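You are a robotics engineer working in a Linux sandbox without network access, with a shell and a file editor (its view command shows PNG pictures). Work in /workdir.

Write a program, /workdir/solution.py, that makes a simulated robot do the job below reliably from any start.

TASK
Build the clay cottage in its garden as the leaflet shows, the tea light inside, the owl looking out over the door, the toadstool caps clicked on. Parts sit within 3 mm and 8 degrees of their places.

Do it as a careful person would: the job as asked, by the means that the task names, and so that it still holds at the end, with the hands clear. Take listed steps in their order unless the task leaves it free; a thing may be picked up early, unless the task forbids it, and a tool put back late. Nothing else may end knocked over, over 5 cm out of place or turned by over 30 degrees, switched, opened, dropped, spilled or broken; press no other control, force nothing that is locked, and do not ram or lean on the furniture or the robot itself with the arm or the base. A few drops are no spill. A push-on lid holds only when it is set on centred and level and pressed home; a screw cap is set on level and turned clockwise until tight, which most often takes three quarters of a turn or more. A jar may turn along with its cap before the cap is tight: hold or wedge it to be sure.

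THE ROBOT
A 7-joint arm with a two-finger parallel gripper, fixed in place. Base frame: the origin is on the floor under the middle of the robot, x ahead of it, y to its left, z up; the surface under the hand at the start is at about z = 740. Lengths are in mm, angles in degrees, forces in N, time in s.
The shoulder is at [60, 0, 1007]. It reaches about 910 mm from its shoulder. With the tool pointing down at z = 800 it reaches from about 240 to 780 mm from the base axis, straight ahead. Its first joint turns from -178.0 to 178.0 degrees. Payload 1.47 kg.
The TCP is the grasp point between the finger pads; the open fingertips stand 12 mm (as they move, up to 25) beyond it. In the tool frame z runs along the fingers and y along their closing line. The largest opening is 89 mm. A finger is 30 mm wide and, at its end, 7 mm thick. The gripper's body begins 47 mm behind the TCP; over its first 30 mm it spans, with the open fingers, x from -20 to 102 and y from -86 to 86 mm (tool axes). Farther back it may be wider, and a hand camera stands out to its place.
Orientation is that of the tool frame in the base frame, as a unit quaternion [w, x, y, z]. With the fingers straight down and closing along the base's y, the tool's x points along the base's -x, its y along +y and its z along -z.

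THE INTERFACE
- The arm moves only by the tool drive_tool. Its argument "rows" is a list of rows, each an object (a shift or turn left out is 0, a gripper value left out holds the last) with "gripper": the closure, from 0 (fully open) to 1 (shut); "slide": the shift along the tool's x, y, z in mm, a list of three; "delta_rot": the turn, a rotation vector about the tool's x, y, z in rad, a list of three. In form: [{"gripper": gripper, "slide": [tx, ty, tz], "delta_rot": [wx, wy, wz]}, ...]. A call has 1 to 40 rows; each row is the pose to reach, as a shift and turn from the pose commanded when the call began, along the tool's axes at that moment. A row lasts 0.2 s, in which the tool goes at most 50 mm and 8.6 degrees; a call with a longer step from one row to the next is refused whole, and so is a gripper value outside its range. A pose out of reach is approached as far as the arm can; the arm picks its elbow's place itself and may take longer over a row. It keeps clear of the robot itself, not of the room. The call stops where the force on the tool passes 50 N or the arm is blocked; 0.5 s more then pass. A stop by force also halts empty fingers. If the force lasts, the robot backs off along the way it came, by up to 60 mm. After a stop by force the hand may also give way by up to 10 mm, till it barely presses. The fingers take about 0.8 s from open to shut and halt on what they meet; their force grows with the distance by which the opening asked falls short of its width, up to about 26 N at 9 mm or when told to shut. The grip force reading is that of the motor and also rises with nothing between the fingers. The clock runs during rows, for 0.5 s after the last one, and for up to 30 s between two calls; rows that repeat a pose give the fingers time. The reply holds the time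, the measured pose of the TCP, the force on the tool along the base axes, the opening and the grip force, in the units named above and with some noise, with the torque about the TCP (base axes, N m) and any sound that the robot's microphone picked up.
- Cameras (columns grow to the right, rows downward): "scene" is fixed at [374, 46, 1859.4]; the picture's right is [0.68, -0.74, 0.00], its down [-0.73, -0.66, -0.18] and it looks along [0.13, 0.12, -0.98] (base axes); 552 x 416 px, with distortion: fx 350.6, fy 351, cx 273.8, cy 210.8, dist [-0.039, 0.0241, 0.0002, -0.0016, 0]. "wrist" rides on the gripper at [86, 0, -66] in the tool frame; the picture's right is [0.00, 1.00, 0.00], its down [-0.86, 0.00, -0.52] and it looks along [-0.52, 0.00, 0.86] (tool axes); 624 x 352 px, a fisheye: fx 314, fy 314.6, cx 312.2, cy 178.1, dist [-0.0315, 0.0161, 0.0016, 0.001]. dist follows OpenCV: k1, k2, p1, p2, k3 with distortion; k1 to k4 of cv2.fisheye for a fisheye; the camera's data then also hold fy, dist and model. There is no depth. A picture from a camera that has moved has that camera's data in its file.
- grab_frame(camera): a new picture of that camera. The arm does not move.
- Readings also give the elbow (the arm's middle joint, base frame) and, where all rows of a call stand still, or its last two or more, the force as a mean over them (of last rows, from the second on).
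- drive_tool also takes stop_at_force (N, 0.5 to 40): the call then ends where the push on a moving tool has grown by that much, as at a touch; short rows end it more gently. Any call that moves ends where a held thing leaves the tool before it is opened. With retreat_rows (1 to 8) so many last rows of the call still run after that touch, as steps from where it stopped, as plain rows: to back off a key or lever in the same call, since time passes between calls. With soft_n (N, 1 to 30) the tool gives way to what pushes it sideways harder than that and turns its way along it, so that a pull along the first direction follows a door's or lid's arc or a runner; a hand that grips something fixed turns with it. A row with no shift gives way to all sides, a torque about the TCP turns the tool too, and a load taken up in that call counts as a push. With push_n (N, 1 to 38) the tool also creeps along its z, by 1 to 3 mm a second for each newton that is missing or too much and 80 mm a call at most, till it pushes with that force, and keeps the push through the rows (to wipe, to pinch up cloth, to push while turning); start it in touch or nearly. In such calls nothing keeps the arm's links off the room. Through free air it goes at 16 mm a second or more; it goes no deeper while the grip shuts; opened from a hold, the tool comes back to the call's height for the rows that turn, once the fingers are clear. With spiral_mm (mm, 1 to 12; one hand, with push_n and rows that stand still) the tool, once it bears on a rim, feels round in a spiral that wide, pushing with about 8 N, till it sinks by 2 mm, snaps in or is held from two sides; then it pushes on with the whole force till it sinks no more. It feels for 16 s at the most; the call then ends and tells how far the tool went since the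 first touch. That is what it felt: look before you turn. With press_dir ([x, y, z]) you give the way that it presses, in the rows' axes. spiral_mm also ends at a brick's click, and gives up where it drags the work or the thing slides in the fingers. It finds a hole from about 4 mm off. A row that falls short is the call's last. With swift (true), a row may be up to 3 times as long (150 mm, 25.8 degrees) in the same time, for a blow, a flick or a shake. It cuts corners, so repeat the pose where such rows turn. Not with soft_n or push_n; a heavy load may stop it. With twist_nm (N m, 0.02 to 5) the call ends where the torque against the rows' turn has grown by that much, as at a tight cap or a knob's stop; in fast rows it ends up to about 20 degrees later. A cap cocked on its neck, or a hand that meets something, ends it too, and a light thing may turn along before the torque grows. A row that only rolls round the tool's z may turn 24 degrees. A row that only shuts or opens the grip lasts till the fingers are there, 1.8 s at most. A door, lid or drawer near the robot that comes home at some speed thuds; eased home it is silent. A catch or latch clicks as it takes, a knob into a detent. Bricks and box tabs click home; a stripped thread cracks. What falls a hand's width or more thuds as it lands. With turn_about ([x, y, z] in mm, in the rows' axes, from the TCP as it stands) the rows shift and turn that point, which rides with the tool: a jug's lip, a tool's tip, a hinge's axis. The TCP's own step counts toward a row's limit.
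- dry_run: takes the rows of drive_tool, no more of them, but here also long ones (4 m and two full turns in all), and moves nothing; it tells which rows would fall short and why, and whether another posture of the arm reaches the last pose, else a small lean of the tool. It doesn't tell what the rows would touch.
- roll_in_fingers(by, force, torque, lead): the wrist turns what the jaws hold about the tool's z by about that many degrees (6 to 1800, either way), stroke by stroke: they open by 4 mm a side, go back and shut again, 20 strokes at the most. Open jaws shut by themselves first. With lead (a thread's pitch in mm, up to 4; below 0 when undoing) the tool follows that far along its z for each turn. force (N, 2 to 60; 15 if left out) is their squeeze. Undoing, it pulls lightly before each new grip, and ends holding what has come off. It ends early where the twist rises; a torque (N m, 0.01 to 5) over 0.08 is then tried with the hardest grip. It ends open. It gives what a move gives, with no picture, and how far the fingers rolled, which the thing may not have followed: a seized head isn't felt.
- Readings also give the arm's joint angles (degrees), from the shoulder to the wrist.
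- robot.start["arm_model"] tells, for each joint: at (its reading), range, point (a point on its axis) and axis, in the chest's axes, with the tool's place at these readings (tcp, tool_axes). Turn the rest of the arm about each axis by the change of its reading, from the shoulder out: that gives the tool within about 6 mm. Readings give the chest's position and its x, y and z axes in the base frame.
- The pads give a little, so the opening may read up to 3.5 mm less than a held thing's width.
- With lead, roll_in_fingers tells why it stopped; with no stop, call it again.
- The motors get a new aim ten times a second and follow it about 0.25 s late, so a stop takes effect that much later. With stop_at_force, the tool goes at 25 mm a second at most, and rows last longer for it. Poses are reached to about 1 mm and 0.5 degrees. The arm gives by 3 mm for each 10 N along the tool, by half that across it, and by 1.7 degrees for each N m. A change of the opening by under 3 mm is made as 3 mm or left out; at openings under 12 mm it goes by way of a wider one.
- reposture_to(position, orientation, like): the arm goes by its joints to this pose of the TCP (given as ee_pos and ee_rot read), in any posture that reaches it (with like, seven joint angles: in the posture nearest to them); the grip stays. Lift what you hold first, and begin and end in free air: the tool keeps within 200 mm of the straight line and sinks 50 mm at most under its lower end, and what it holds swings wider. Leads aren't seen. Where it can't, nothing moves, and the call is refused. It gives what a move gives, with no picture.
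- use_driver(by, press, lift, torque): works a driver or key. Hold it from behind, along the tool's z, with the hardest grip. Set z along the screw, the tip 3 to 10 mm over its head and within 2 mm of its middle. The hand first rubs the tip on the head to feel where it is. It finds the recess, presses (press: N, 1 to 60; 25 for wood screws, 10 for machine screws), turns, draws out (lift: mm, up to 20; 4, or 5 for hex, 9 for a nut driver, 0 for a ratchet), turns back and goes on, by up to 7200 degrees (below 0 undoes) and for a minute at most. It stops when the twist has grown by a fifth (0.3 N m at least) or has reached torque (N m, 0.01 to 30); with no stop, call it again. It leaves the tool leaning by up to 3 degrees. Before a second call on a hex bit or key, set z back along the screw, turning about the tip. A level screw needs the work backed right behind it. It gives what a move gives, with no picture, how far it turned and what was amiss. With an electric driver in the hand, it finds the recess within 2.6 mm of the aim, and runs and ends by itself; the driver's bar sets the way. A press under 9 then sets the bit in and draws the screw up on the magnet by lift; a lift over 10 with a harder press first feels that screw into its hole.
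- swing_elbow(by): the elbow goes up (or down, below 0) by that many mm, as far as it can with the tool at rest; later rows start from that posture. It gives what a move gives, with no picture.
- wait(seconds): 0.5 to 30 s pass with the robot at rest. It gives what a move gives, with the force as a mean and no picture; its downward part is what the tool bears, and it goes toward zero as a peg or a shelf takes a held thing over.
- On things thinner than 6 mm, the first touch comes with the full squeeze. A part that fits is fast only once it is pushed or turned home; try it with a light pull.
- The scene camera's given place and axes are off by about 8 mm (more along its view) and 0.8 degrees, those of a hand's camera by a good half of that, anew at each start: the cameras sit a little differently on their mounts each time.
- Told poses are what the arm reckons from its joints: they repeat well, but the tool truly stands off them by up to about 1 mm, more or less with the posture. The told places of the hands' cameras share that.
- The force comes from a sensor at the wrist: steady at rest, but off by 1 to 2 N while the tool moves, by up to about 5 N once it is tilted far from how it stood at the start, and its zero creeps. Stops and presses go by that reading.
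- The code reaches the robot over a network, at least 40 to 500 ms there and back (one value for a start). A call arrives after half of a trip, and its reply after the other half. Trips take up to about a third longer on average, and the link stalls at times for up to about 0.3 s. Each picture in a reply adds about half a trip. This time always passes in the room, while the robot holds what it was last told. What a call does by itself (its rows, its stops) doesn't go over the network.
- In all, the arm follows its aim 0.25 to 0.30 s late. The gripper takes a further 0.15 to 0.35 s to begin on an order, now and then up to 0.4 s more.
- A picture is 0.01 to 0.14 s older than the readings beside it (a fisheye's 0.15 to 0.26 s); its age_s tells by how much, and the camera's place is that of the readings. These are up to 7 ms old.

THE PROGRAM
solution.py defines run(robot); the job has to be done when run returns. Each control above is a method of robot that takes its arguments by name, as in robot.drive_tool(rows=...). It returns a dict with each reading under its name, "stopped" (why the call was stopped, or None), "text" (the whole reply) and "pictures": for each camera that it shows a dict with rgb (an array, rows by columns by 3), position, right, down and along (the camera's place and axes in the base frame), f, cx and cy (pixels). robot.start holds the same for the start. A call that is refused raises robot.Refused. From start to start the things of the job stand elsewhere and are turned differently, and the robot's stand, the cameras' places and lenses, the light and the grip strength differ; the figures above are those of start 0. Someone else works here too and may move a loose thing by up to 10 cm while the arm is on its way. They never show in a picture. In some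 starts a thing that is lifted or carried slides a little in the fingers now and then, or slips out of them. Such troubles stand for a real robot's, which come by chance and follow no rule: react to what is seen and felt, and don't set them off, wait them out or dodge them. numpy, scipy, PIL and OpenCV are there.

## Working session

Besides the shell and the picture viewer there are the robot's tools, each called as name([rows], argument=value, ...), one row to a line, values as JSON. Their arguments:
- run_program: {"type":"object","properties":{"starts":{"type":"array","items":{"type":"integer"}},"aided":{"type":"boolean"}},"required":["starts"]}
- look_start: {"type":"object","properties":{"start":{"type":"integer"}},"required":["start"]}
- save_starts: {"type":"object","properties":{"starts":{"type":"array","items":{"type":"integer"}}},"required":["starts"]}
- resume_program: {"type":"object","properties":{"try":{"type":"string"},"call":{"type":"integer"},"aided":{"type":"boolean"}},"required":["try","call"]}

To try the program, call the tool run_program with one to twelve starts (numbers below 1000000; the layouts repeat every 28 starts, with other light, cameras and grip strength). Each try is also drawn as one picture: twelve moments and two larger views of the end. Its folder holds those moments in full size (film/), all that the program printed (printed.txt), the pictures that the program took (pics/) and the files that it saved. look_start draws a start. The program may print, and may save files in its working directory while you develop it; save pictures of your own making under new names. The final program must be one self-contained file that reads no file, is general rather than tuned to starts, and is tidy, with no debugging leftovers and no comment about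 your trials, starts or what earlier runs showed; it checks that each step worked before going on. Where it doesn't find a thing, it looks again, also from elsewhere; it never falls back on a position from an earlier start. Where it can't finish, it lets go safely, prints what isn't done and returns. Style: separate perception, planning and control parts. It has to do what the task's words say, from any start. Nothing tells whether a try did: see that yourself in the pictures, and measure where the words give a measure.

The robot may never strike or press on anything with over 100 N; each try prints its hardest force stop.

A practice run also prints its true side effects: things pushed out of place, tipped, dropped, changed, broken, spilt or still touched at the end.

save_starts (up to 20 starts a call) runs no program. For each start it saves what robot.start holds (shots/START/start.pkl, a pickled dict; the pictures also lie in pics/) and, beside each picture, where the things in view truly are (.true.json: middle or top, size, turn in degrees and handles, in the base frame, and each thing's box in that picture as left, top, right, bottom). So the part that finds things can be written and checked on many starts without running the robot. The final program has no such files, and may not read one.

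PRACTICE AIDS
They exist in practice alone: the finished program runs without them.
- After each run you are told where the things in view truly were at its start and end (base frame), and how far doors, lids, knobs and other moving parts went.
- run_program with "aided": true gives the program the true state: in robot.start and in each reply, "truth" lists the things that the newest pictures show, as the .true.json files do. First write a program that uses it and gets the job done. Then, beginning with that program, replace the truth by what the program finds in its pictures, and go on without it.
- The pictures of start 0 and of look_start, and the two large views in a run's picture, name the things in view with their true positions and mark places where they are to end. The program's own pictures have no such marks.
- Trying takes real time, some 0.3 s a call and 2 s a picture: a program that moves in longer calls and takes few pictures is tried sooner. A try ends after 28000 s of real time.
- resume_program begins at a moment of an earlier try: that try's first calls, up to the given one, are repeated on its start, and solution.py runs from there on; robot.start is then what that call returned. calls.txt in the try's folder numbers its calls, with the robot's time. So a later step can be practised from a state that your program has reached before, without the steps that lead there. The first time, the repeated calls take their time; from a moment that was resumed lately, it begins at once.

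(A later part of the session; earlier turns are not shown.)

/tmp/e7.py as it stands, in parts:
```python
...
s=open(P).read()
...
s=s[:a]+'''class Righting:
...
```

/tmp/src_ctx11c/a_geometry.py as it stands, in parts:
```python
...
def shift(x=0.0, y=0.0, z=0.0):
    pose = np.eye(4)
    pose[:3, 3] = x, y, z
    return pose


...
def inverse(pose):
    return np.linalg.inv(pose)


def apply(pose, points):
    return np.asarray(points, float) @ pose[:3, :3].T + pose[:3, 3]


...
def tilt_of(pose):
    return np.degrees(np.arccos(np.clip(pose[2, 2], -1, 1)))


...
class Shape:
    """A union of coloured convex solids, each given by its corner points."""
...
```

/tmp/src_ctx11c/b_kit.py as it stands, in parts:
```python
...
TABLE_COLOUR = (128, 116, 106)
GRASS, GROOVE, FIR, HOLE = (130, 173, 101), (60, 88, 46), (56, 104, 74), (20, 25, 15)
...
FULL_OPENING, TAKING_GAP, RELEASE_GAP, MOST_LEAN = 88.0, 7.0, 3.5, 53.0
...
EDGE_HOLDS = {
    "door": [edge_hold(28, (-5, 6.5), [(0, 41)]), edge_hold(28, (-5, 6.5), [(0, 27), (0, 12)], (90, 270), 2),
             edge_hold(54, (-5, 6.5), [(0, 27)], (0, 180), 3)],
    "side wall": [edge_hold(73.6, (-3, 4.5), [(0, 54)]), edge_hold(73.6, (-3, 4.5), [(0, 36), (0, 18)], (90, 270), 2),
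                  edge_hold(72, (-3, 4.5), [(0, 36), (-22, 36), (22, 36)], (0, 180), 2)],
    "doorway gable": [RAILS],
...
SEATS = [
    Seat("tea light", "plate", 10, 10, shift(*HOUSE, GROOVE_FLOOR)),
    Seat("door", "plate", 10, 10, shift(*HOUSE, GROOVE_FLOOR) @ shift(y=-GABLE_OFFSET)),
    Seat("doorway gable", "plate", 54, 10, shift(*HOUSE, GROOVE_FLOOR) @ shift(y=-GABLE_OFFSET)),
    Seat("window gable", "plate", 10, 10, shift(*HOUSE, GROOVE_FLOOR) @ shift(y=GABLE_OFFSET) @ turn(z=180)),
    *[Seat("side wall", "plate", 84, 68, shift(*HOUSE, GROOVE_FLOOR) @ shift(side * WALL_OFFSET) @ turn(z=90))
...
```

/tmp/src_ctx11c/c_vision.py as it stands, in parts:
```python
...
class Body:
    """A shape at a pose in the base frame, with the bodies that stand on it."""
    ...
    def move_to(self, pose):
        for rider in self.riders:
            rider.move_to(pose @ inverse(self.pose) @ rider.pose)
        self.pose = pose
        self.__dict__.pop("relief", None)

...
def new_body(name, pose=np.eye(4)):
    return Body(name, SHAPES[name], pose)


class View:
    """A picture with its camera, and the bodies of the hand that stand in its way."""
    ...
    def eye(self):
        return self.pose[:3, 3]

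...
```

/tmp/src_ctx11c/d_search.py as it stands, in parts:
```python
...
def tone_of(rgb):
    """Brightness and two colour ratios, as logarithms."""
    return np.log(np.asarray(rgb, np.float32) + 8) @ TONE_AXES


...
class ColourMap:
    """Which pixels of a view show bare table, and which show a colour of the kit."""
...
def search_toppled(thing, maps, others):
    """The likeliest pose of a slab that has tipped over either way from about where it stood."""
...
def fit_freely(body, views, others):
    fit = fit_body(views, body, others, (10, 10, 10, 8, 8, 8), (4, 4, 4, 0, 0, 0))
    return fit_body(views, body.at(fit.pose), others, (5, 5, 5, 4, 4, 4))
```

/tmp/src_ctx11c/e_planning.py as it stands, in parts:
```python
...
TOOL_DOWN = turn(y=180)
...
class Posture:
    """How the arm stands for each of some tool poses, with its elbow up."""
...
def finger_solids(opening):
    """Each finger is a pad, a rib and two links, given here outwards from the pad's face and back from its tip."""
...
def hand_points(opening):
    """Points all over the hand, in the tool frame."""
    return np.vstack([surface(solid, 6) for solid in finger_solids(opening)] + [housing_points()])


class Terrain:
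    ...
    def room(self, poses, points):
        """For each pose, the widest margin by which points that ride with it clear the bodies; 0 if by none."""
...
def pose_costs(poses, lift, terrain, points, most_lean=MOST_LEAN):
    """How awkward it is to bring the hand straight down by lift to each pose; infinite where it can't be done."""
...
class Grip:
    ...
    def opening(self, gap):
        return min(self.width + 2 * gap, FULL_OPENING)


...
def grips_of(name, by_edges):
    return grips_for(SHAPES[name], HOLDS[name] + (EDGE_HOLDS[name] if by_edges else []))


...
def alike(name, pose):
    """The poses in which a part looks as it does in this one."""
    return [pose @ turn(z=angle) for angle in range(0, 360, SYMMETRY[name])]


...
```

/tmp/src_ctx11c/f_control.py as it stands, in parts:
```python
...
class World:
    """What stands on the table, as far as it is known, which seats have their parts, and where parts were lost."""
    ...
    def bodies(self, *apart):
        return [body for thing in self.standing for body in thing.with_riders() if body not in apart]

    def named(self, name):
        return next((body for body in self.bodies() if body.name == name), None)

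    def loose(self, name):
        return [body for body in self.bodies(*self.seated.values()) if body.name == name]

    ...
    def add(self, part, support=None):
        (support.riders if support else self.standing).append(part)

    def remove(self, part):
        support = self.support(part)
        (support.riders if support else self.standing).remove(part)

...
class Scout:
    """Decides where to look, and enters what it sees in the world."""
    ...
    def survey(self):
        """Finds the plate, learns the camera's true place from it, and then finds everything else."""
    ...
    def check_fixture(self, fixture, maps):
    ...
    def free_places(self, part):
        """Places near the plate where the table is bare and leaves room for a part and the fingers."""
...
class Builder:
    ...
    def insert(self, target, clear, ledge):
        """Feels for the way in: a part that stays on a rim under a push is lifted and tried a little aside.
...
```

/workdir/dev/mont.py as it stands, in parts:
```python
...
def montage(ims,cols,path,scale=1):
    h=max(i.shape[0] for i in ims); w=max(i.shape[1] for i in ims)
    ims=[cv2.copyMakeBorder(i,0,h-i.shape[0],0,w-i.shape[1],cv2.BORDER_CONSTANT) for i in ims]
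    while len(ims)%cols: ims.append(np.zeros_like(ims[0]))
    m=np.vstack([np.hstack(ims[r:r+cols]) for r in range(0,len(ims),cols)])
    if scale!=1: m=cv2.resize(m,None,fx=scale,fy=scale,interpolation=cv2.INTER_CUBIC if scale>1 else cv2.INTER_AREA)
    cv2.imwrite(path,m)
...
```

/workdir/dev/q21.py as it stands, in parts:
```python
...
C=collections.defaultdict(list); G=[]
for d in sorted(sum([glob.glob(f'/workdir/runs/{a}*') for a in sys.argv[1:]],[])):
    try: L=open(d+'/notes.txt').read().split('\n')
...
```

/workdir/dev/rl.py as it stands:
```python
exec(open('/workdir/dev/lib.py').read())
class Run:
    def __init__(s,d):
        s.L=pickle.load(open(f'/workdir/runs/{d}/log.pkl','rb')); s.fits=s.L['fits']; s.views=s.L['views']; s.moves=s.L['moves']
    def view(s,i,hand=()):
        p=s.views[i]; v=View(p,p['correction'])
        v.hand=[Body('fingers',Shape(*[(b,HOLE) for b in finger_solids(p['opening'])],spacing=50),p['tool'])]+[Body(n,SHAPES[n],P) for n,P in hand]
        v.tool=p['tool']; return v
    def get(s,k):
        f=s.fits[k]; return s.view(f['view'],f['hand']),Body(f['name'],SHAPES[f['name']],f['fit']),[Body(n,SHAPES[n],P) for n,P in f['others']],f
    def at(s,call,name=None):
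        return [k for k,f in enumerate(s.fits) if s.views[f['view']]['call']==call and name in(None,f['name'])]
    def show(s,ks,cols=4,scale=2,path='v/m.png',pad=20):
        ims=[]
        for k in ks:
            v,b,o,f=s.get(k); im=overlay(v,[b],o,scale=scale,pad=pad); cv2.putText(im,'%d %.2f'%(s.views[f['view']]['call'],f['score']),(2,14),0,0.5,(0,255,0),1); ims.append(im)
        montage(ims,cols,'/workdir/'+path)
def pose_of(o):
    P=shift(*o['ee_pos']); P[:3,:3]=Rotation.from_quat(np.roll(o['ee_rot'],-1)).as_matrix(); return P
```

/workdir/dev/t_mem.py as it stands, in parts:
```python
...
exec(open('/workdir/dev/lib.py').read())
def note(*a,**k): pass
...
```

```bash
cd /workdir && ls runs/074_start195 runs/074_start195/pics | head -120; sed -n 145,200p runs/074_start195/calls.txt | cut -c1-200; cat dev/restore.py; cat dev/mk.sh; cat dev/lib.py
```

```text
runs/074_start195:
calls.txt
film
film.png
pics
printed.txt
solution.py

runs/074_start195/pics:
000_scene.json
000_scene.png
000_wrist.json
000_wrist.png
004_wrist.json
004_wrist.png
006_wrist.json
006_wrist.png
009_wrist.json
009_wrist.png
012_wrist.json
012_wrist.png
014_wrist.json
014_wrist.png
017_wrist.json
017_wrist.png
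019_wrist.json
019_wrist.png
022_wrist.json
022_wrist.png
024_wrist.json
024_wrist.png
027_wrist.json
027_wrist.png
031_wrist.json
031_wrist.png
035_wrist.json
035_wrist.png
039_wrist.json
039_wrist.png
043_wrist.json
043_wrist.png
047_wrist.json
047_wrist.png
054_wrist.json
054_wrist.png
058_wrist.json
058_wrist.png
067_wrist.json
067_wrist.png
075_wrist.json
075_wrist.png
081_wrist.json
081_wrist.png
085_wrist.json
085_wrist.png
094_wrist.json
094_wrist.png
102_wrist.json
102_wrist.png
106_wrist.json
106_wrist.png
109_wrist.json
109_wrist.png
117_wrist.json
117_wrist.png
127_wrist.json
127_wrist.png
130_wrist.json
130_wrist.png
134_wrist.json
134_wrist.png
142_wrist.json
142_wrist.png
150_wrist.json
150_wrist.png
153_wrist.json
153_wrist.png
157_wrist.json
157_wrist.png
165_wrist.json
165_wrist.png
175_wrist.json
175_wrist.png
180_wrist.json
180_wrist.png
183_wrist.json
183_wrist.png
194_wrist.json
194_wrist.png
196_wrist.json
196_wrist.png
198_wrist.json
198_wrist.png
200_wrist.json
200_wrist.png
203_wrist.json
203_wrist.png
205_wrist.json
205_wrist.png
207_wrist.json
207_wrist.png
209_wrist.json
209_wrist.png
211_wrist.json
211_wrist.png
213_wrist.json
213_wrist.png
217_wrist.json
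217_wrist.png
220_wrist.json
220_wrist.png
222_wrist.json
222_wrist.png
228_wrist.json
228_wrist.png
230_wrist.json
230_wrist.png
232_wrist.json
232_wrist.png
234_wrist.json
145 431.9 s drive_tool
146 433.8 s drive_tool
147 434.4 s grab_frame
148 438.0 s drive_tool
149 440.2 s drive_tool
150 440.7 s grab_frame
151 444.2 s drive_tool
152 446.0 s drive_tool
153 448.9 s drive_tool
154 451.0 s drive_tool
155 452.5 s drive_tool
156 455.6 s drive_tool
157 457.8 s reposture_to
158 459.6 s drive_tool
159 463.7 s drive_tool
160 464.2 s grab_frame
161 468.2 s drive_tool
162 468.9 s grab_frame
163 472.8 s drive_tool
164 473.4 s grab_frame
165 477.4 s drive_tool
166 477.9 s grab_frame
167 481.8 s drive_tool
168 482.4 s grab_frame
169 486.4 s drive_tool
170 487.0 s grab_frame
171 490.6 s drive_tool
172 491.1 s grab_frame
173 495.3 s drive_tool
174 495.8 s grab_frame
175 499.9 s drive_tool
176 500.4 s grab_frame
177 504.5 s drive_tool
178 505.1 s grab_frame
179 516.6 s drive_tool
180 520.2 s drive_tool
181 520.9 s grab_frame
182 524.8 s drive_tool
183 526.6 s drive_tool
184 527.1 s grab_frame
185 532.4 s drive_tool
186 532.9 s grab_frame
187 541.7 s drive_tool
188 544.3 s reposture_to
189 546.3 s drive_tool
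190 550.0 s drive_tool
191 550.5 s grab_frame
192 554.4 s drive_tool
193 554.9 s grab_frame
194 558.8 s drive_tool
195 559.3 s grab_frame
196 563.2 s drive_tool
197 563.8 s grab_frame
198 567.7 s drive_tool
199 568.2 s grab_frame
200 572.2 s drive_tool
"""python3 dev/restore.py RUN CALL body.py : solution.py = dev build whose Builder starts from the logged state at CALL.
body.py defines job(builder)."""
exec(open('/workdir/dev/rl.py').read())
R=Run(sys.argv[1]); call=int(sys.argv[2])
f=[f for f in R.fits if R.views[f['view']]['call']<=call and len(f['others'])>3][-1]
bodies=f['others']+[(f['name'],f['fit'])]
corr=R.views[f['view']]['correction']
plate=Body('plate',SHAPES['plate'],[P for n,P in bodies if n=='plate'][0])
tab=table_tone([R.view(i) for i in range(10)],plate)
state=dict(bodies=[(n,P.round(5).tolist()) for n,P in bodies],corr=corr.tolist(),table=tab.tolist(),last=f['name'])
src=''.join(open(f).read() for f in sorted(glob.glob('/workdir/src/*.py')))
open('/workdir/solution.py','w').write(src+'\n_S='+repr(state)+'''
class _Start(dict): pass
def run(robot):
    if "wrist" not in robot.start.get("pictures", {}):
        st = dict(robot.start); st["pictures"] = robot._r.grab_frame(camera="wrist")["pictures"]; robot.start = st
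    if "ee_pos" not in robot.start or "joint angles" not in robot.start:
        st = dict(robot._r.wait(seconds=0.5)); st["pictures"] = robot.start["pictures"]; robot.start = st
    b = Builder(robot); w = b.world
    b.camera.correction, b.camera.table = np.array(_S["corr"]), np.array(_S["table"], np.float32)
    B = [new_body(n, np.array(P)) for n, P in _S["bodies"]]
    b.last = B[-1]
    for x in B:
        if x.name in ("plate", "rack", "leaflet"): w.add(x)
    B = [x for x in B if x not in w.standing]
    for seat in SEATS:
        host = w.named(seat.host)
        for x in B:
            if host and x.name == seat.name and seat not in w.seated and np.linalg.norm((host.pose @ seat.pose - x.pose)[:3, 3]) < 5:
                w.add(x, host); w.seated[seat] = x; B.remove(x); b.done.append(seat)
    for x in B: w.add(x, w.named("rack") if x.name in EDGE_HOLDS and abs(x.pose[2, 3] - 746) < 2 else None)
    try: job(b)
    except Trouble as t: print("JOB TROUBLE", t)
    o = robot.grab_frame(camera="wrist")
'''+open(sys.argv[3]).read()+open('/workdir/dev/hook.py').read())
#!/bin/bash
cd /workdir && cat src/*.py dev/hook.py > solution.py && python3 -c "import ast;ast.parse(open('solution.py').read())"
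import pickle,sys,time,json,glob
sys.path.insert(0,'/workdir/dev')
from mont import montage
for _f in sorted(glob.glob('/workdir/src/*.py')): exec(compile(open(_f).read(),_f,'exec'))
np.set_printoptions(precision=2,suppress=True,linewidth=170)
NAMES={'garden plate':'plate','electric tea light':'tea light','cottage door':'door','doorway gable':'doorway gable','cottage side wall':'side wall','window gable':'window gable','cottage roof':'roof','chimney':'chimney','chimney pot':'chimney pot','little owl':'owl','large fir tier':'large tier','medium fir tier':'medium tier','small fir tier':'small tier','picket fence':'fence'}
def true_body(t):
    n=NAMES[t['name']]; P=shift(t['centre'][0],t['centre'][1],t['foot_top_z'][0])@turn(z=t['yaw'])
    if 'gable' in n: P=P@shift(y=-2.4)
    return Body(n,SHAPES[n],P)
def overlay(v,bodies,others=(),scale=3,pad=12,gamma=0.8):
    E=[Edges(v,b,[o for o in list(bodies)+list(others) if o is not b],5,most=3000) for b in bodies]
    px=np.vstack([e.pixels for e in E])
    if not len(px): return np.zeros((10,10,3),np.uint8)
    lo=np.maximum(px.min(0)-pad,0).astype(int); hi=np.minimum(px.max(0)+pad,v.size).astype(int)
    im=(255*(v.rgb[lo[1]:hi[1],lo[0]:hi[0],::-1]/255)**gamma).astype(np.uint8)
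    im=cv2.resize(im,None,fx=scale,fy=scale,interpolation=cv2.INTER_CUBIC)
    for e,b in zip(E,bodies):
        if not len(e): continue
        er,st=e.match(e.offset_at(b.pose),1.0)
        for p,a,s in zip(e.pixels,er,st):
            c=(0,255,255) if abs(a)<0.8 and s>0.4 else (255,0,255)
            cv2.circle(im,tuple((((p-lo+0.5)*scale-0.5)*16).astype(int)),14,c,-1,cv2.LINE_AA,4)
    return im
```

```bash
cd /workdir && ls runs/074_start196 runs/074_start196/film; sed -n 165,260p runs/074_start196/calls.txt | cut -c1-200
```

```text
runs/074_start196:
calls.txt
film
film.png
pics
printed.txt
solution.py

runs/074_start196/film:
00_0s.png
01_32s.png
02_67s.png
03_135s.png
04_173s.png
05_221s.png
06_284s.png
07_358s.png
08_443s.png
09_625s.png
10_775s.png
11_953s.png
165 442.6 s drive_tool
166 442.9 s grab_frame
167 445.5 s drive_tool
168 450.0 s drive_tool
169 450.3 s grab_frame
170 452.1 s drive_tool
171 454.4 s drive_tool
172 454.7 s grab_frame
173 457.3 s drive_tool
174 459.7 s drive_tool
175 462.3 s drive_tool
176 464.6 s drive_tool
177 465.9 s drive_tool
178 468.5 s drive_tool
179 470.9 s reposture_to
180 472.6 s drive_tool
181 477.6 s drive_tool
182 477.9 s grab_frame
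183 481.6 s drive_tool
184 481.9 s grab_frame
185 485.5 s drive_tool
186 485.8 s grab_frame
187 489.4 s drive_tool
188 489.8 s grab_frame
189 493.4 s drive_tool
190 493.7 s grab_frame
191 497.3 s drive_tool
192 497.6 s grab_frame
193 500.8 s drive_tool
194 501.1 s grab_frame
195 505.0 s drive_tool
196 505.3 s grab_frame
197 509.1 s drive_tool
198 509.5 s grab_frame
199 513.3 s drive_tool
200 513.6 s grab_frame
201 528.6 s drive_tool
202 531.7 s drive_tool
203 532.0 s grab_frame
204 534.1 s drive_tool
205 536.3 s drive_tool
206 536.6 s grab_frame
207 539.2 s drive_tool
208 541.6 s drive_tool
209 544.0 s drive_tool
210 546.5 s drive_tool
211 549.9 s drive_tool
212 551.1 s drive_tool
213 553.8 s drive_tool
214 555.2 s reposture_to
215 556.9 s drive_tool
216 561.6 s drive_tool
217 561.9 s grab_frame
218 565.5 s drive_tool
219 565.8 s grab_frame
220 569.5 s drive_tool
221 569.8 s grab_frame
222 573.4 s drive_tool
223 573.7 s grab_frame
224 577.3 s drive_tool
225 577.6 s grab_frame
226 581.3 s drive_tool
227 581.6 s grab_frame
228 584.8 s drive_tool
229 585.1 s grab_frame
230 589.0 s drive_tool
231 589.3 s grab_frame
232 593.1 s drive_tool
233 593.5 s grab_frame
234 597.3 s drive_tool
235 597.6 s grab_frame
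236 610.7 s drive_tool
237 613.7 s drive_tool
238 614.0 s grab_frame
239 615.8 s drive_tool
240 619.3 s drive_tool
241 619.6 s grab_frame
242 624.6 s drive_tool
243 624.9 s grab_frame
244 632.7 s drive_tool
245 638.1 s drive_tool
246 638.4 s grab_frame
247 647.5 s drive_tool
248 649.8 s drive_tool
249 651.2 s drive_tool
250 651.5 s grab_frame
251 660.6 s drive_tool
252 661.6 s drive_tool
253 661.9 s grab_frame
254 664.5 s drive_tool
255 668.0 s drive_tool
256 668.2 s grab_frame
257 677.4 s drive_tool
258 679.6 s drive_tool
259 681.0 s drive_tool
260 681.3 s grab_frame
```

```bash
cd /workdir && cat dev/mont.py; cat dev/hook.py; ls runs/074_start195/pics | grep png | tr '\n' ' '; echo; ls runs/074_start196/pics | grep png | tr '\n' ' '; grep -c grab runs/074_start195/calls.txt; cat runs/074_start195/pics/217_wrist.json
```

```text
import sys,pickle,cv2,numpy as np
def montage(ims,cols,path,scale=1):
    h=max(i.shape[0] for i in ims); w=max(i.shape[1] for i in ims)
    ims=[cv2.copyMakeBorder(i,0,h-i.shape[0],0,w-i.shape[1],cv2.BORDER_CONSTANT) for i in ims]
    while len(ims)%cols: ims.append(np.zeros_like(ims[0]))
    m=np.vstack([np.hstack(ims[r:r+cols]) for r in range(0,len(ims),cols)])
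    if scale!=1: m=cv2.resize(m,None,fx=scale,fy=scale,interpolation=cv2.INTER_CUBIC if scale>1 else cv2.INTER_AREA)
    cv2.imwrite(path,m)
if __name__=='__main__':
    L=pickle.load(open(sys.argv[1]+'/log.pkl','rb'))
    idx=eval(sys.argv[2]); cols=int(sys.argv[3]); sc=float(sys.argv[4]) if len(sys.argv)>4 else 1
    ims=[]
    for i in idx:
        im=L[i]['rgb'][:,:,::-1].copy(); cv2.putText(im,str(i),(2,14),0,0.5,(0,255,255),1); ims.append(im)
    montage(ims,cols,'v/m.png',sc)


# ---- development hooks (not part of the final program)
import pickle as _pickle, time as _time, traceback as _tb
np.set_printoptions(precision=2, suppress=True, linewidth=200)
_LOG = {"views": [], "fits": [], "moves": []}
_OUT = open("notes.txt", "w")
_STATE = {"calls": 0, "t": 0}
def note(*a, reply=None):
    if reply is not None:
        if reply.get("heard"): note("heard", reply["heard"])
        return
    print("[%d]" % _STATE["calls"], *a, file=_OUT, flush=True)
class _Spy:
    def __init__(self, robot):
        self._r = robot; self.start = robot.start; self.Refused = robot.Refused
    def __getattr__(self, name):
        f = getattr(self._r, name)
        def call(**k):
            o = f(**k); _STATE["calls"] += 1
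            if name == "grab_frame":
                _LOG["views"].append(dict(o["pictures"]["wrist"], truth=o.get("truth"), call=_STATE["calls"]))
            else:
                _LOG["moves"].append((_STATE["calls"], name, k, {x: y for x, y in o.items() if x not in ("pictures", "truth")}))
            return o
        return call
_fit_body = fit_body
_view = Camera.view
def _v(self):
    v = _view(self); v.index = len(_LOG["views"]) - 1
    _LOG["views"][-1].update(opening=self.arm.opening, tool=self.arm.pose.copy(), correction=self.correction.copy()); return v
Camera.view = _v
def fit_body(views, body, others, sigmas, spans=None):
    f = _fit_body(views, body, others, sigmas, spans)
    if len(views) == 1 and max(sigmas) < 10: note('  fit', body.name, difference(body.pose, f.pose), round(f.score, 2), f.count)
    if len(views) == 1:
        _LOG["fits"].append(dict(view=views[0].index, name=body.name, pose=body.pose, others=[(o.name, o.pose) for o in others],
                                 hand=[(o.name, o.pose) for o in views[0].hand[1:]], sigmas=sigmas, spans=spans, fit=f.pose, score=f.score, count=f.count))
    return f
_run = run
def run(robot):
    t = _time.process_time()
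    try:
        _run(_Spy(robot))
    except Exception:
        note(_tb.format_exc()); print(_tb.format_exc()[-600:])
    finally:
        note("cpu %.0f s" % (_time.process_time() - t))
        _pickle.dump(_LOG, open("log.pkl", "wb"))
000_scene.png 000_wrist.png 004_wrist.png 006_wrist.png 009_wrist.png 012_wrist.png 014_wrist.png 017_wrist.png 019_wrist.png 022_wrist.png 024_wrist.png 027_wrist.png 031_wrist.png 035_wrist.png 039_wrist.png 043_wrist.png 047_wrist.png 054_wrist.png 058_wrist.png 067_wrist.png 075_wrist.png 081_wrist.png 085_wrist.png 094_wrist.png 102_wrist.png 106_wrist.png 109_wrist.png 117_wrist.png 127_wrist.png 130_wrist.png 134_wrist.png 142_wrist.png 150_wrist.png 153_wrist.png 157_wrist.png 165_wrist.png 175_wrist.png 180_wrist.png 183_wrist.png 194_wrist.png 196_wrist.png 198_wrist.png 200_wrist.png 203_wrist.png 205_wrist.png 207_wrist.png 209_wrist.png 211_wrist.png 213_wrist.png 217_wrist.png 220_wrist.png 222_wrist.png 228_wrist.png 230_wrist.png 232_wrist.png 234_wrist.png 236_wrist.png 238_wrist.png 241_wrist.png 243_wrist.png 245_wrist.png 247_wrist.png 253_wrist.png 255_wrist.png 257_wrist.png 259_wrist.png 261_wrist.png 263_wrist.png 265_wrist.png 267_wrist.png 270_wrist.png 272_wrist.png 277_wrist.png 279_wrist.png 281_wrist.png 284_wrist.png 286_wrist.png 288_wrist.png 290_wrist.png 292_wrist.png 294_wrist.png 296_wrist.png 302_wrist.png 304_wrist.png 306_wrist.png 308_wrist.png 310_wrist.png 312_wrist.png 314_wrist.png 317_wrist.png 319_wrist.png 321_wrist.png 
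000_scene.png 000_wrist.png 005_wrist.png 007_wrist.png 010_wrist.png 013_wrist.png 015_wrist.png 018_wrist.png 020_wrist.png 023_wrist.png 025_wrist.png 028_wrist.png 032_wrist.png 036_wrist.png 040_wrist.png 044_wrist.png 048_wrist.png 052_wrist.png 055_wrist.png 065_wrist.png 073_wrist.png 078_wrist.png 083_wrist.png 092_wrist.png 101_wrist.png 105_wrist.png 108_wrist.png 116_wrist.png 126_wrist.png 129_wrist.png 133_wrist.png 141_wrist.png 149_wrist.png 152_wrist.png 156_wrist.png 163_wrist.png 174_wrist.png 178_wrist.png 181_wrist.png 189_wrist.png 200_wrist.png 203_wrist.png 206_wrist.png 217_wrist.png 219_wrist.png 221_wrist.png 223_wrist.png 226_wrist.png 228_wrist.png 230_wrist.png 232_wrist.png 234_wrist.png 236_wrist.png 240_wrist.png 243_wrist.png 255_wrist.png 257_wrist.png 259_wrist.png 261_wrist.png 263_wrist.png 265_wrist.png 267_wrist.png 270_wrist.png 272_wrist.png 274_wrist.png 277_wrist.png 280_wrist.png 283_wrist.png 286_wrist.png 290_wrist.png 294_wrist.png 297_wrist.png 301_wrist.png 304_wrist.png 308_wrist.png 315_wrist.png 342_wrist.png 347_wrist.png 349_wrist.png 351_wrist.png 353_wrist.png 355_wrist.png 357_wrist.png 359_wrist.png 361_wrist.png 364_wrist.png 366_wrist.png 369_wrist.png 370_wrist.png 375_wrist.png 377_wrist.png 379_wrist.png 382_wrist.png 384_wrist.png 386_wrist.png 388_wrist.png 390_wrist.png 392_wrist.png 394_wrist.png 399_wrist.png 401_wrist.png 404_wrist.png 406_wrist.png 408_wrist.png 410_wrist.png 412_wrist.png 414_wrist.png 416_wrist.png 418_wrist.png 90
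{"position": [182.8, 580.2, 920.3], "right": [0.0015, 1.0, -0.0004], "down": [0.8577, -0.0011, 0.5141], "along": [0.5141, -0.0011, -0.8577], "f": 314.0, "cx": 312.2, "cy": 178.1, "fy": 314.6, "dist": [-0.0315, 0.0161, 0.0016, 0.001], "model": "fisheye", "age_s": 0.157}
```

```bash
cd /workdir && cat > /tmp/m1.py <<'E'
import sys; sys.path.insert(0,'/workdir/dev')
from mont import *
ims=[cv2.imread(f'runs/074_start195/pics/{i}_wrist.png') for i in (217,220,222,194)]
montage(ims,2,'v/m.png',1.3)
ims=[cv2.imread(f'runs/074_start196/pics/{i}_wrist.png') for i in (255,257,259,261,263,265,267,270,272)]
montage(ims,3,'v/m2.png',1)
E
python3 /tmp/m1.py
```

```text
(no output)
```

View /workdir/v/m.png

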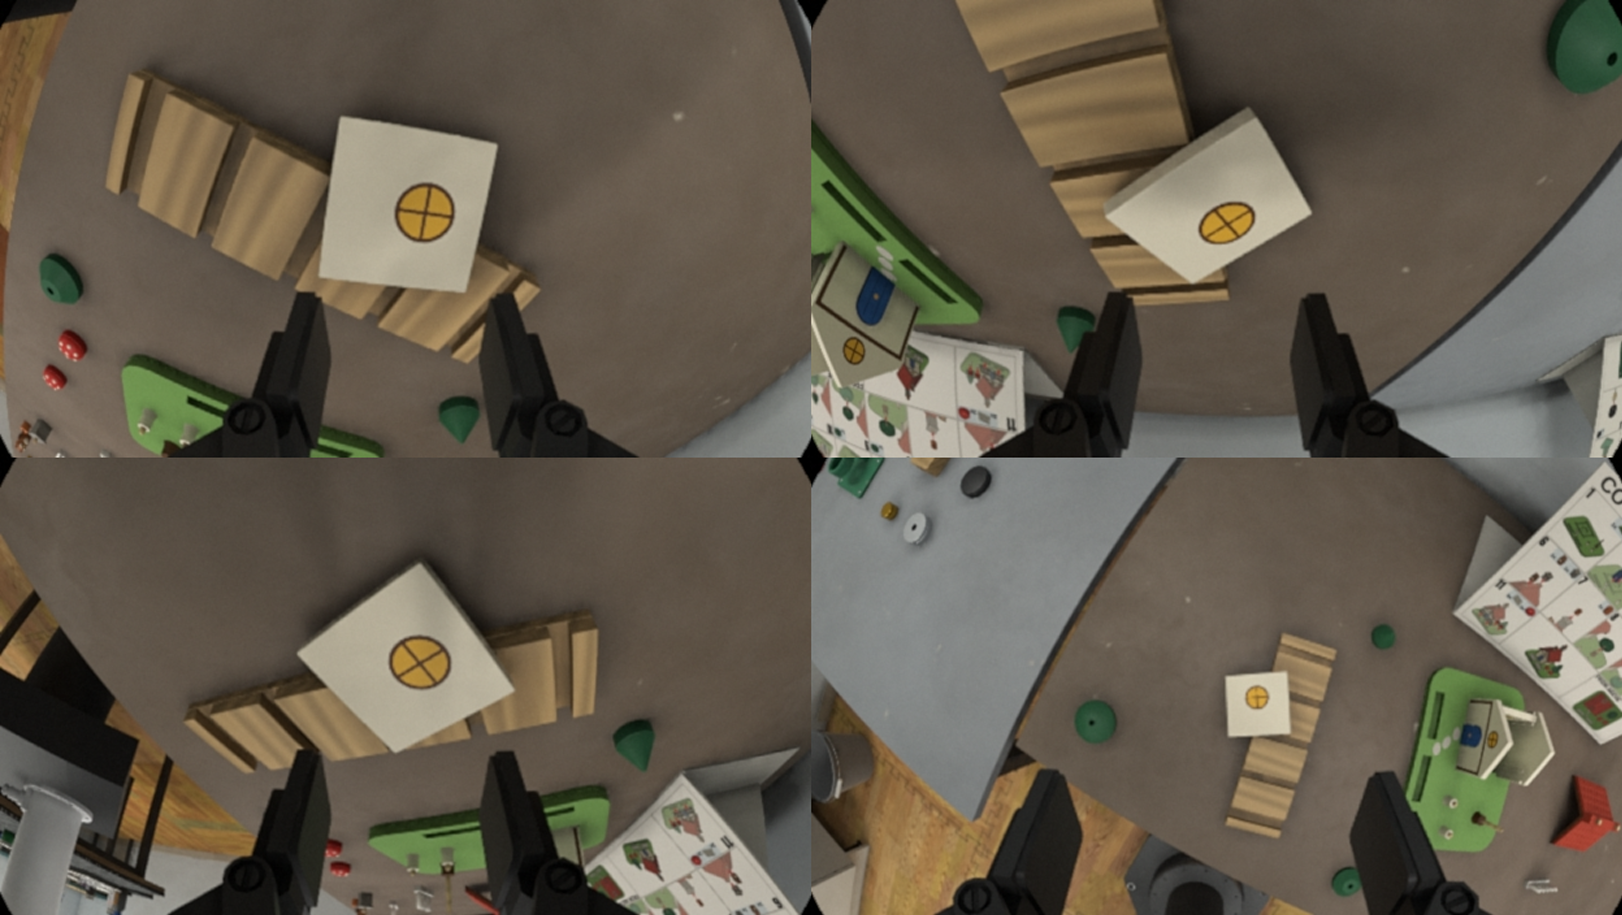

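View /workdir/v/m2.png

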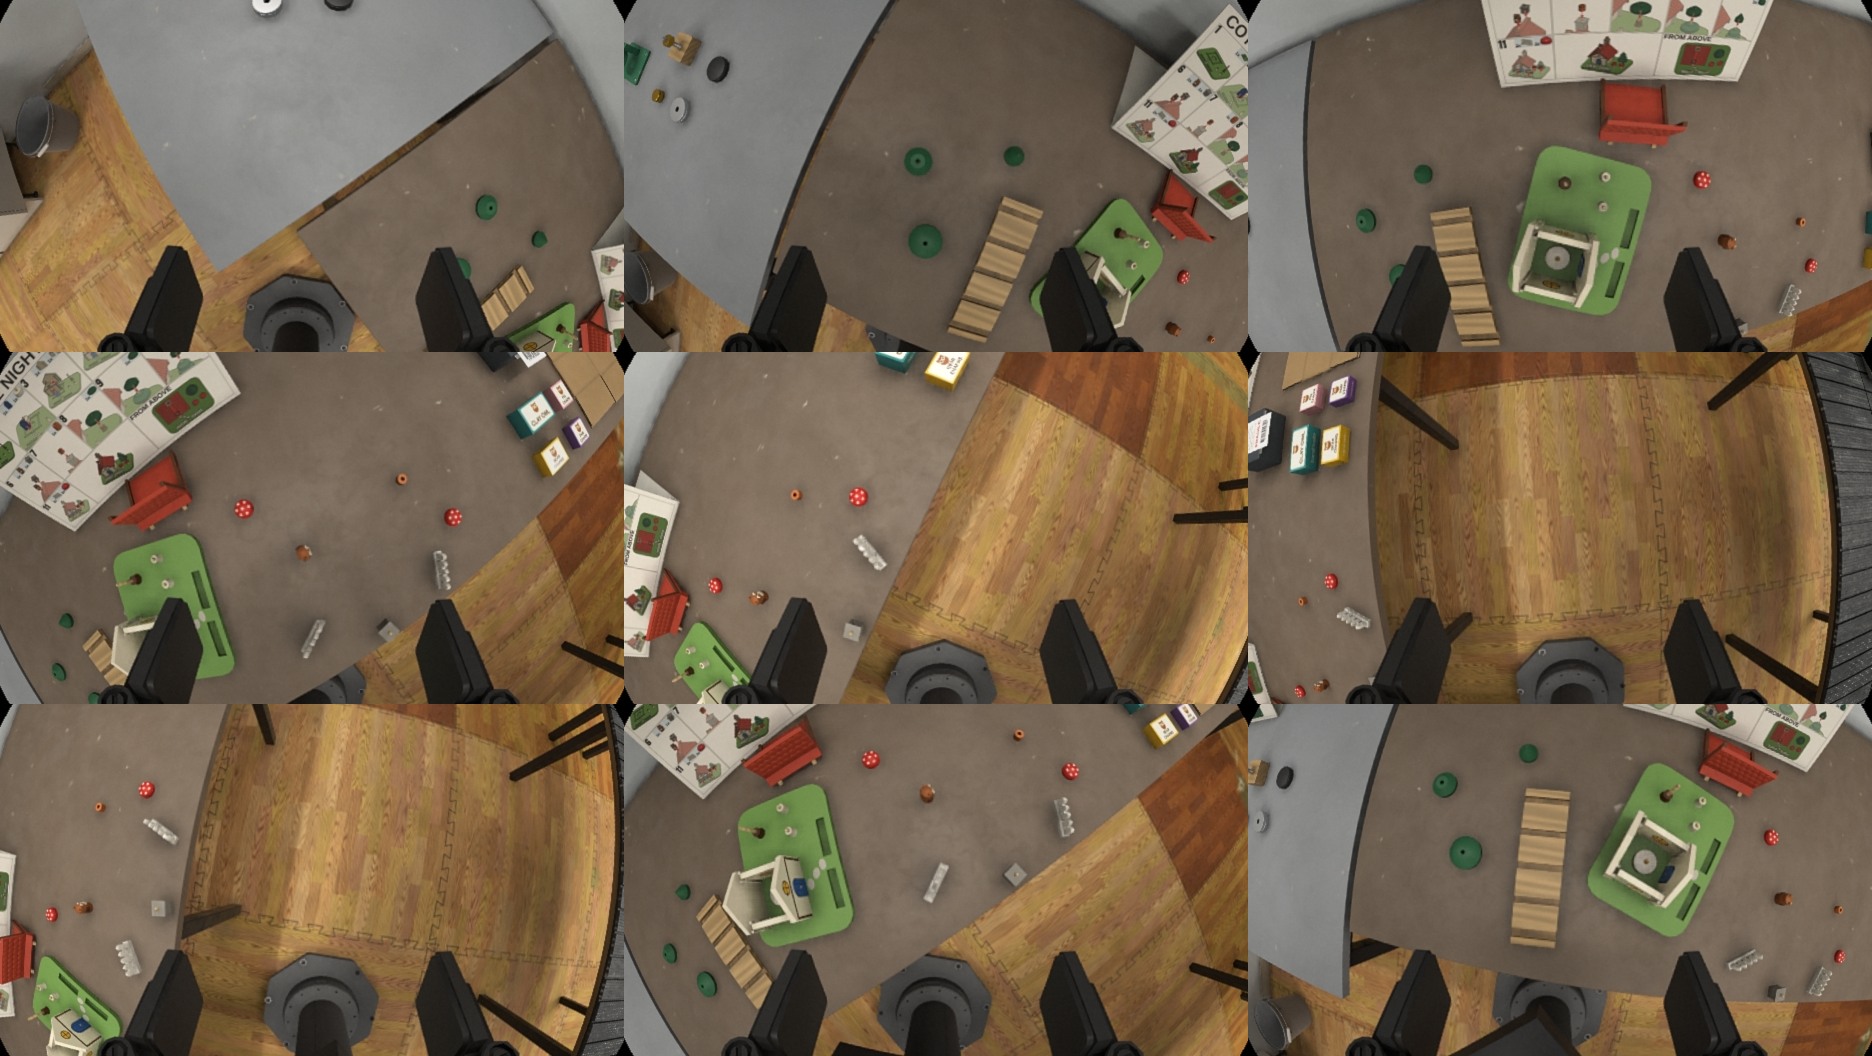

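```bash
cd /workdir && cat > dev/off.py <<'E'
"""offline replay of a final-build run from its pictures"""
exec(open('/workdir/dev/lib.py').read())
def note(*a, reply=None):
    if reply is None: print(*a)
class Off:
    def __init__(self, run):
        self.dir='/workdir/runs/'+run
        self.names=sorted(f[-13:-10] if False else f.split('/')[-1].split('_')[0] for f in glob.glob(self.dir+'/pics/*_wrist.png'))
        self.names=sorted(self.names,key=int)[1:]
        self.k=0
        self.correction,self.table=np.eye(4),tone_of(TABLE_COLOUR)
        self.mount=shift(86,0,-66); self.mount[:3,:3]=Rotation.from_matrix(np.array([[0,1,0],[-0.857,0,-0.515],[-0.515,0,0.857]]).T).as_matrix()
        self.world=World(); self.arm=self; self.camera=self; self.aim=TOOL_DOWN; self.opening=88
    def pic(self,name,opening=88):
        p=json.load(open(f'{self.dir}/pics/{int(name):03d}_wrist.json')); p['rgb']=cv2.imread(f'{self.dir}/pics/{int(name):03d}_wrist.png')[:,:,::-1].copy()
        v=View(p,self.correction); tool=v.told@inverse(self.mount)
        v.hand=[Body('fingers',Shape(*[(part,HOLE) for part in finger_solids(opening)],spacing=50),tool)]
        return v
    def view(self):
        self.k+=1; return self.pic(self.names[self.k-1])
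    def maps(self,views): return [ColourMap(v,self.table) for v in views]
    def travel(self,*a,**k): pass
    def look_at(self,*a,**k): return self.view()
    def goto(self,name): self.k=self.names.index('%03d'%name)
def state_of(o):
    return dict(bodies=[(b.name,b.pose.round(5).tolist()) for b in o.world.bodies()],corr=o.correction.tolist(),table=np.array(o.table).tolist())
def seat_first(o,n):
    w=o.world
    for seat in SEATS[:n]:
        part=w.loose(seat.name)[-1] ; w.remove(part); part.move_to(w.named(seat.host).pose@seat.pose); w.seat(seat,part)
E
cat > /tmp/t1.py <<'E'
exec(open('/workdir/dev/off.py').read())
for run in ('074_start195','074_start196'):
    o=Off(run); s=Scout(o); s.survey()
    pickle.dump(state_of(o),open(f'/tmp/state_{run}.pkl','wb'))
E
time python3 /tmp/t1.py
```

```text
plate [0.77]
calibration [-0.25 -1.69 -5.6   0.03  0.18 -0.29] [535.77 419.13 740.  ] -116.5841171174855
rack [0.72, 0.08, 0.07, 0.07]
roof [0.86] [792.89 233.06]
large tier [0.86, 0.39, 0.38, 0.29, 0.28, 0.19] [ 65.21 608.52]
medium tier [0.87, 0.39, 0.34, 0.32, 0.32, 0.31] [329.64 311.33]
small tier [0.82, 0.34, 0.34, 0.34, 0.28, 0.27] [447.18 622.22]
tea light [0.75, 0.29, 0.25, 0.23, 0.22, 0.21] [721.41 325.18]
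fence [0.61, 0.6, 0.26, 0.16, 0.04, 0.01] [748.44 -27.12]
cap [0.73, 0.73] [407.08 274.14]
owl [0.68, 0.36, 0.21, 0.18, 0.13, 0.08] [ 714.92 -102.3 ]
chimney pot [0.78, 0.33, 0.31, 0.31, 0.28, 0.0] [665.75 -53.3 ]
chimney [0.65, 0.34, 0.29, 0.29, 0.28, 0.26] [635.25  24.88]
plate [0.87]
calibration [ 1.73 -2.88 -0.15  0.1  -0.12 -0.25] [498.41 326.97 740.01] 25.673711346644456
rack [0.74, 0.09, 0.07]
roof [0.88] [810.61 112.11]
large tier [0.85, 0.39, 0.32, 0.31, 0.24] [227.38 505.93]
medium tier [0.85, 0.33, 0.32, 0.32, 0.27, 0.26] [259.42 627.43]
small tier [0.79, 0.45, 0.41, 0.38, 0.37, 0.0] [404.45 585.12]
tea light [0.75, 0.3, 0.24, 0.24, 0.22, 0.04] [602.17 163.23]
fence [0.67, 0.65, 0.17, 0.17, 0.06, 0.05] [ 655.57 -105.28]
cap [0.77, 0.76] [696.88 223.27]
owl [0.7, 0.33, 0.27, 0.25, 0.17, 0.11] [646.52 118.44]
chimney pot [0.79, 0.35, 0.27, 0.26, 0.17] [787.34 -14.13]
chimney [0.62, 0.3, 0.28, 0.27, 0.24, 0.24] [547.3  -35.38]
real	1m0.009s
user	1m5.376s
sys	0m0.116s
```

```bash
cd /workdir && cat >> dev/off.py <<'E'
def load(run):
    o=Off(run); S=pickle.load(open(f'/tmp/state_{run}.pkl','rb')); w=o.world
    o.correction,o.table=np.array(S['corr']),np.array(S['table'],np.float32)
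    for n,P in S['bodies']:
        x=new_body(n,np.array(P)); w.add(x,w.named('rack') if n in EDGE_HOLDS else None)
    return o
E
cat > /tmp/t2.py <<'E'
exec(open('/workdir/dev/off.py').read())
o=load('074_start195'); w=o.world; s=Scout(o)
seat_first(o,5)
wall=w.loose('side wall')[0]; w.remove(wall)
s.views=[o.pic(i) for i in (194,196,198,200,203,205,207,209,211,213)]
maps=o.maps(s.views)
s.check_fixture(w.named('rack'),maps)
fit=search_toppled(wall,maps,w.bodies()); print(fit.score); wall.move_to(fit.pose)
fit=fit_freely(wall,[o.pic(i,50) for i in (217,220,222)],w.bodies()); print(fit.score); wall.move_to(fit.pose)
print(wall.pose, wall.middle, tilt_of(wall.pose), apply(wall.pose,wall.shape.corners[:8])[:,2])
w.add(wall)
print('rack',w.named('rack').pose)
places=s.free_places(wall); print(places)
terrain=w.terrain(wall)
pickle.dump((state_of(o),places),open('/tmp/w195.pkl','wb'))
for g in grips_of('side wall',True):
    op=g.opening(TAKING_GAP+abs((wall.pose@g.tool)[2,1])*g.depth)
    ps=np.array([p@g.tool for p in alike('side wall',wall.pose)])
    c=pose_costs(ps,g.depth,terrain,hand_points(op),g.most_lean)
    if g.width>9: print(g.width,round(g.cost,1),c,[round(180-tilt_of(p)) for p in ps],terrain.room(ps,hand_points(op)),[apply(p,hand_points(op))[:,2].min().round(1) for p in ps],Posture(ps).reserve)
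E
time python3 /tmp/t2.py | awk 'NR<45 || NR%4==0'
```

```text
stock rack 0.69
0.8741328047571854
0.7957446808510639
[[  0.95   0.25   0.2  257.96]
 [ -0.17  -0.15   0.97 545.24]
 [  0.28  -0.96  -0.1  761.58]
 [  0.     0.     0.     1.  ]] [265.17 580.34 758.06] 95.60673940461918 [755.74 748.71 747.14 740.1  776.03 768.99 767.42 760.39]
rack [[  0.86   0.51  -0.   230.36]
 [ -0.51   0.86  -0.   443.76]
 [ -0.     0.     1.   740.27]
 [  0.     0.     0.     1.  ]]
[]
73.6 0.0 [ inf 3.25] [163, 17] [ 0 12] [np.float64(450.2), np.float64(742.5)] [-96.86  65.35]
73.6 0.4 [ inf 3.26] [164, 18] [ 0 12] [np.float64(448.9), np.float64(742.5)] [-110.38   51.2 ]
73.6 0.4 [ inf 3.25] [162, 16] [ 0 12] [np.float64(450.3), np.float64(744.1)] [-84.15  79.19]
73.6 1.0 [ inf 3.26] [164, 21] [ 0 12] [np.float64(447.8), np.float64(742.7)] [-130.4    29.74]
73.6 1.0 [ inf 3.23] [159, 16] [ 0 12] [np.float64(451.5), np.float64(745.4)] [-64.27  99.47]
73.6 2.0 [inf inf] [161, 27] [ 0 12] [np.float64(448.4), np.float64(743.1)] [-158.48   -2.24]
73.6 2.0 [ inf 3.21] [153, 19] [ 0 12] [np.float64(456.8), np.float64(744.6)] [-33.26 127.78]
73.6 2.0 [ inf 0.01] [163, 17] [ 0 12] [np.float64(452.0), np.float64(744.2)] [-82.98  83.24]
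73.6 2.0 [ inf 3.24] [163, 17] [ 0 12] [np.float64(452.0), np.float64(744.2)] [-82.98  83.24]
73.6 2.0 [ inf 0.01] [163, 17] [ 0 12] [np.float64(453.7), np.float64(746.0)] [-69.29 101.13]
73.6 2.0 [ inf 3.23] [163, 17] [ 0 12] [np.float64(453.7), np.float64(746.0)] [-69.29 101.13]
72 2.0 [ inf 0.22] [163, 17] [ 0 12] [np.float64(451.5), np.float64(751.0)] [-83.28  83.2 ]
72 2.0 [ inf 0.23] [163, 17] [ 0 12] [np.float64(451.5), np.float64(751.0)] [-83.28  83.2 ]
72 2.0 [ inf 0.21] [163, 17] [ 0 12] [np.float64(445.4), np.float64(757.1)] [-82.81  81.82]
72 2.0 [ inf 0.24] [163, 17] [ 0 12] [np.float64(445.4), np.float64(757.1)] [-82.81  81.82]
72 2.0 [ inf 0.22] [163, 17] [ 0 12] [np.float64(457.6), np.float64(744.9)] [-84.34  83.81]
72 2.0 [ inf 0.23] [163, 17] [ 0 12] [np.float64(457.6), np.float64(744.9)] [-84.34  83.81]
73.6 2.4 [ inf 0.01] [162, 16] [ 0 12] [np.float64(452.0), np.float64(745.9)] [-70.37  97.09]
73.6 2.4 [ inf 0.01] [164, 18] [ 0 12] [np.float64(450.7), np.float64(744.2)] [-96.42  69.08]
73.6 2.4 [ inf 3.25] [164, 18] [ 0 12] [np.float64(450.7), np.float64(744.2)] [-96.42  69.08]
73.6 2.4 [ inf 3.24] [162, 16] [ 0 12] [np.float64(452.0), np.float64(745.9)] [-70.37  97.09]
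73.6 2.4 [ inf 0.01] [162, 16] [ 0 12] [np.float64(453.8), np.float64(747.6)] [-56.78 114.98]
73.6 2.4 [ inf 0.01] [164, 18] [ 0 12] [np.float64(452.4), np.float64(746.0)] [-82.64  86.95]
73.6 2.4 [ inf 3.24] [164, 18] [ 0 12] [np.float64(452.4), np.float64(746.0)] [-82.64  86.95]
73.6 2.4 [ inf 3.23] [162, 16] [ 0 12] [np.float64(453.8), np.float64(747.6)] [-56.78 114.98]
72 2.4 [ inf 0.22] [160, 20] [ 0 12] [np.float64(453.1), np.float64(751.0)] [-84.3   83.63]
72 2.4 [ inf 0.22] [166, 14] [ 0 12] [np.float64(449.1), np.float64(752.6)] [-83.11  82.35]
72 2.4 [ inf 0.23] [166, 14] [ 0 12] [np.float64(449.1), np.float64(752.6)] [-83.11  82.35]
72 2.4 [ inf 0.23] [160, 20] [ 0 12] [np.float64(453.1), np.float64(751.0)] [-84.3   83.63]
72 2.4 [ inf 0.22] [160, 20] [ 0 12] [np.float64(447.0), np.float64(757.0)] [-83.37  82.74]
72 2.4 [ inf 0.21] [166, 14] [ 0 12] [np.float64(443.1), np.float64(758.7)] [-83.09  80.49]
72 2.4 [ inf 0.24] [166, 14] [ 0 12] [np.float64(443.1), np.float64(758.7)] [-83.09  80.49]
72 2.4 [ inf 0.23] [166, 14] [ 0 12] [np.float64(455.2), np.float64(746.6)] [-83.72  83.46]
73.6 3.0 [ inf 0.01] [159, 16] [ 0 12] [np.float64(453.2), np.float64(747.1)] [-50.61 117.38]
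73.6 3.0 [ inf 0.01] [159, 16] [ 0 12] [np.float64(455.0), np.float64(748.9)] [-37.15 135.29]
72 3.0 [ inf 0.22] [155, 25] [ 0 12] [np.float64(456.9), np.float64(751.5)] [-85.27  83.86]
72 3.0 [ inf 0.22] [155, 25] [ 0 12] [np.float64(450.8), np.float64(757.6)] [-83.65  83.7 ]
72 3.0 [ inf 0.23] [155, 25] [ 0 12] [np.float64(462.9), np.float64(745.5)] [-87.47  83.25]
73.6 4.0 [inf inf] [150, 41] [ 0 12] [np.float64(461.1), np.float64(742.9)] [-214.66  -74.6 ]
73.6 4.0 [ inf 4.04] [161, 27] [ 0 12] [np.float64(450.1), np.float64(744.9)] [-144.17   15.63]
73.6 4.0 [ inf 3.24] [161, 27] [ 0 12] [np.float64(451.9), np.float64(746.7)] [-130.01   33.49]
72 4.0 [ inf 0.24] [174, 6] [ 0 12] [np.float64(447.8), np.float64(757.2)] [-79.15  77.41]
72 4.0 [ inf 0.25] [174, 6] [ 0 12] [np.float64(441.7), np.float64(763.3)] [-80.84  73.77]
72 4.0 [ inf 0.24] [174, 6] [ 0 12] [np.float64(453.8), np.float64(751.2)] [-78.06  80.3 ]
73.6 5.0 [ inf 0.01] [146, 24] [ 0 12] [np.float64(469.0), np.float64(745.9)] [ 15.67 175.69]
73.6 5.0 [ inf 0.01] [146, 24] [ 0 12] [np.float64(470.8), np.float64(747.7)] [ 28.93 193.66]
72 5.0 [ inf 0.24] [140, 40] [ 0 12] [np.float64(484.2), np.float64(753.4)] [-82.86  81.42]
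72 5.0 [ inf 0.23] [140, 40] [ 0 12] [np.float64(478.1), np.float64(759.5)] [-79.12  83.5 ]
72 5.0 [ inf 0.24] [140, 40] [ 0 12] [np.float64(490.3), np.float64(747.4)] [-87.18  78.57]
73.6 6.0 [inf inf] [135, 55] [ 0 12] [np.float64(494.2), np.float64(742.1)] [-260.21 -143.05]
73.6 6.0 [inf inf] [150, 41] [ 0 12] [np.float64(462.9), np.float64(744.6)] [-199.73  -56.69]
73.6 6.0 [inf inf] [150, 41] [ 0 12] [np.float64(464.6), np.float64(746.4)] [-184.93  -38.78]
72 6.0 [ inf 0.25] [163, 17] [ 0 12] [np.float64(446.5), np.float64(755.9)] [-68.05  65.87]
72 6.0 [ inf 0.26] [163, 17] [ 0 12] [np.float64(440.5), np.float64(762.0)] [-71.89  59.96]
72 6.0 [ inf 0.25] [163, 17] [ 0 12] [np.float64(452.6), np.float64(749.9)] [-64.81  71.06]
73.6 7.0 [inf inf] [143, 48] [ 0 12] [np.float64(476.7), np.float64(744.3)] [-223.77  -91.8 ]
73.6 7.0 [inf inf] [143, 48] [ 0 12] [np.float64(478.5), np.float64(746.1)] [-208.61  -73.86]
72 7.0 [ inf 0.26] [155, 25] [ 0 12] [np.float64(452.9), np.float64(755.3)] [-60.42  58.02]
72 7.0 [ inf 0.26] [155, 25] [ 0 12] [np.float64(446.9), np.float64(761.4)] [-65.26  51.09]
72 7.0 [ inf 0.25] [155, 25] [ 0 12] [np.float64(459.0), np.float64(749.3)] [-56.2   64.25]
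73.6 8.0 [inf inf] [135, 55] [ 0 12] [np.float64(496.0), np.float64(743.9)] [-244.61 -125.08]
73.6 8.0 [inf inf] [135, 55] [ 0 12] [np.float64(497.7), np.float64(745.7)] [-229.11 -107.11]
72 8.0 [ inf 0.26] [148, 32] [ 0 12] [np.float64(465.2), np.float64(754.7)] [-51.58  49.04]
72 8.0 [ inf 0.26] [148, 32] [ 0 12] [np.float64(459.2), np.float64(760.8)] [-57.32  41.2 ]
72 8.0 [ inf 0.26] [148, 32] [ 0 12] [np.float64(471.3), np.float64(748.6)] [-46.47  56.19]
real	0m4.:00s
user	0m5.407s
sys	0m0.092s
```

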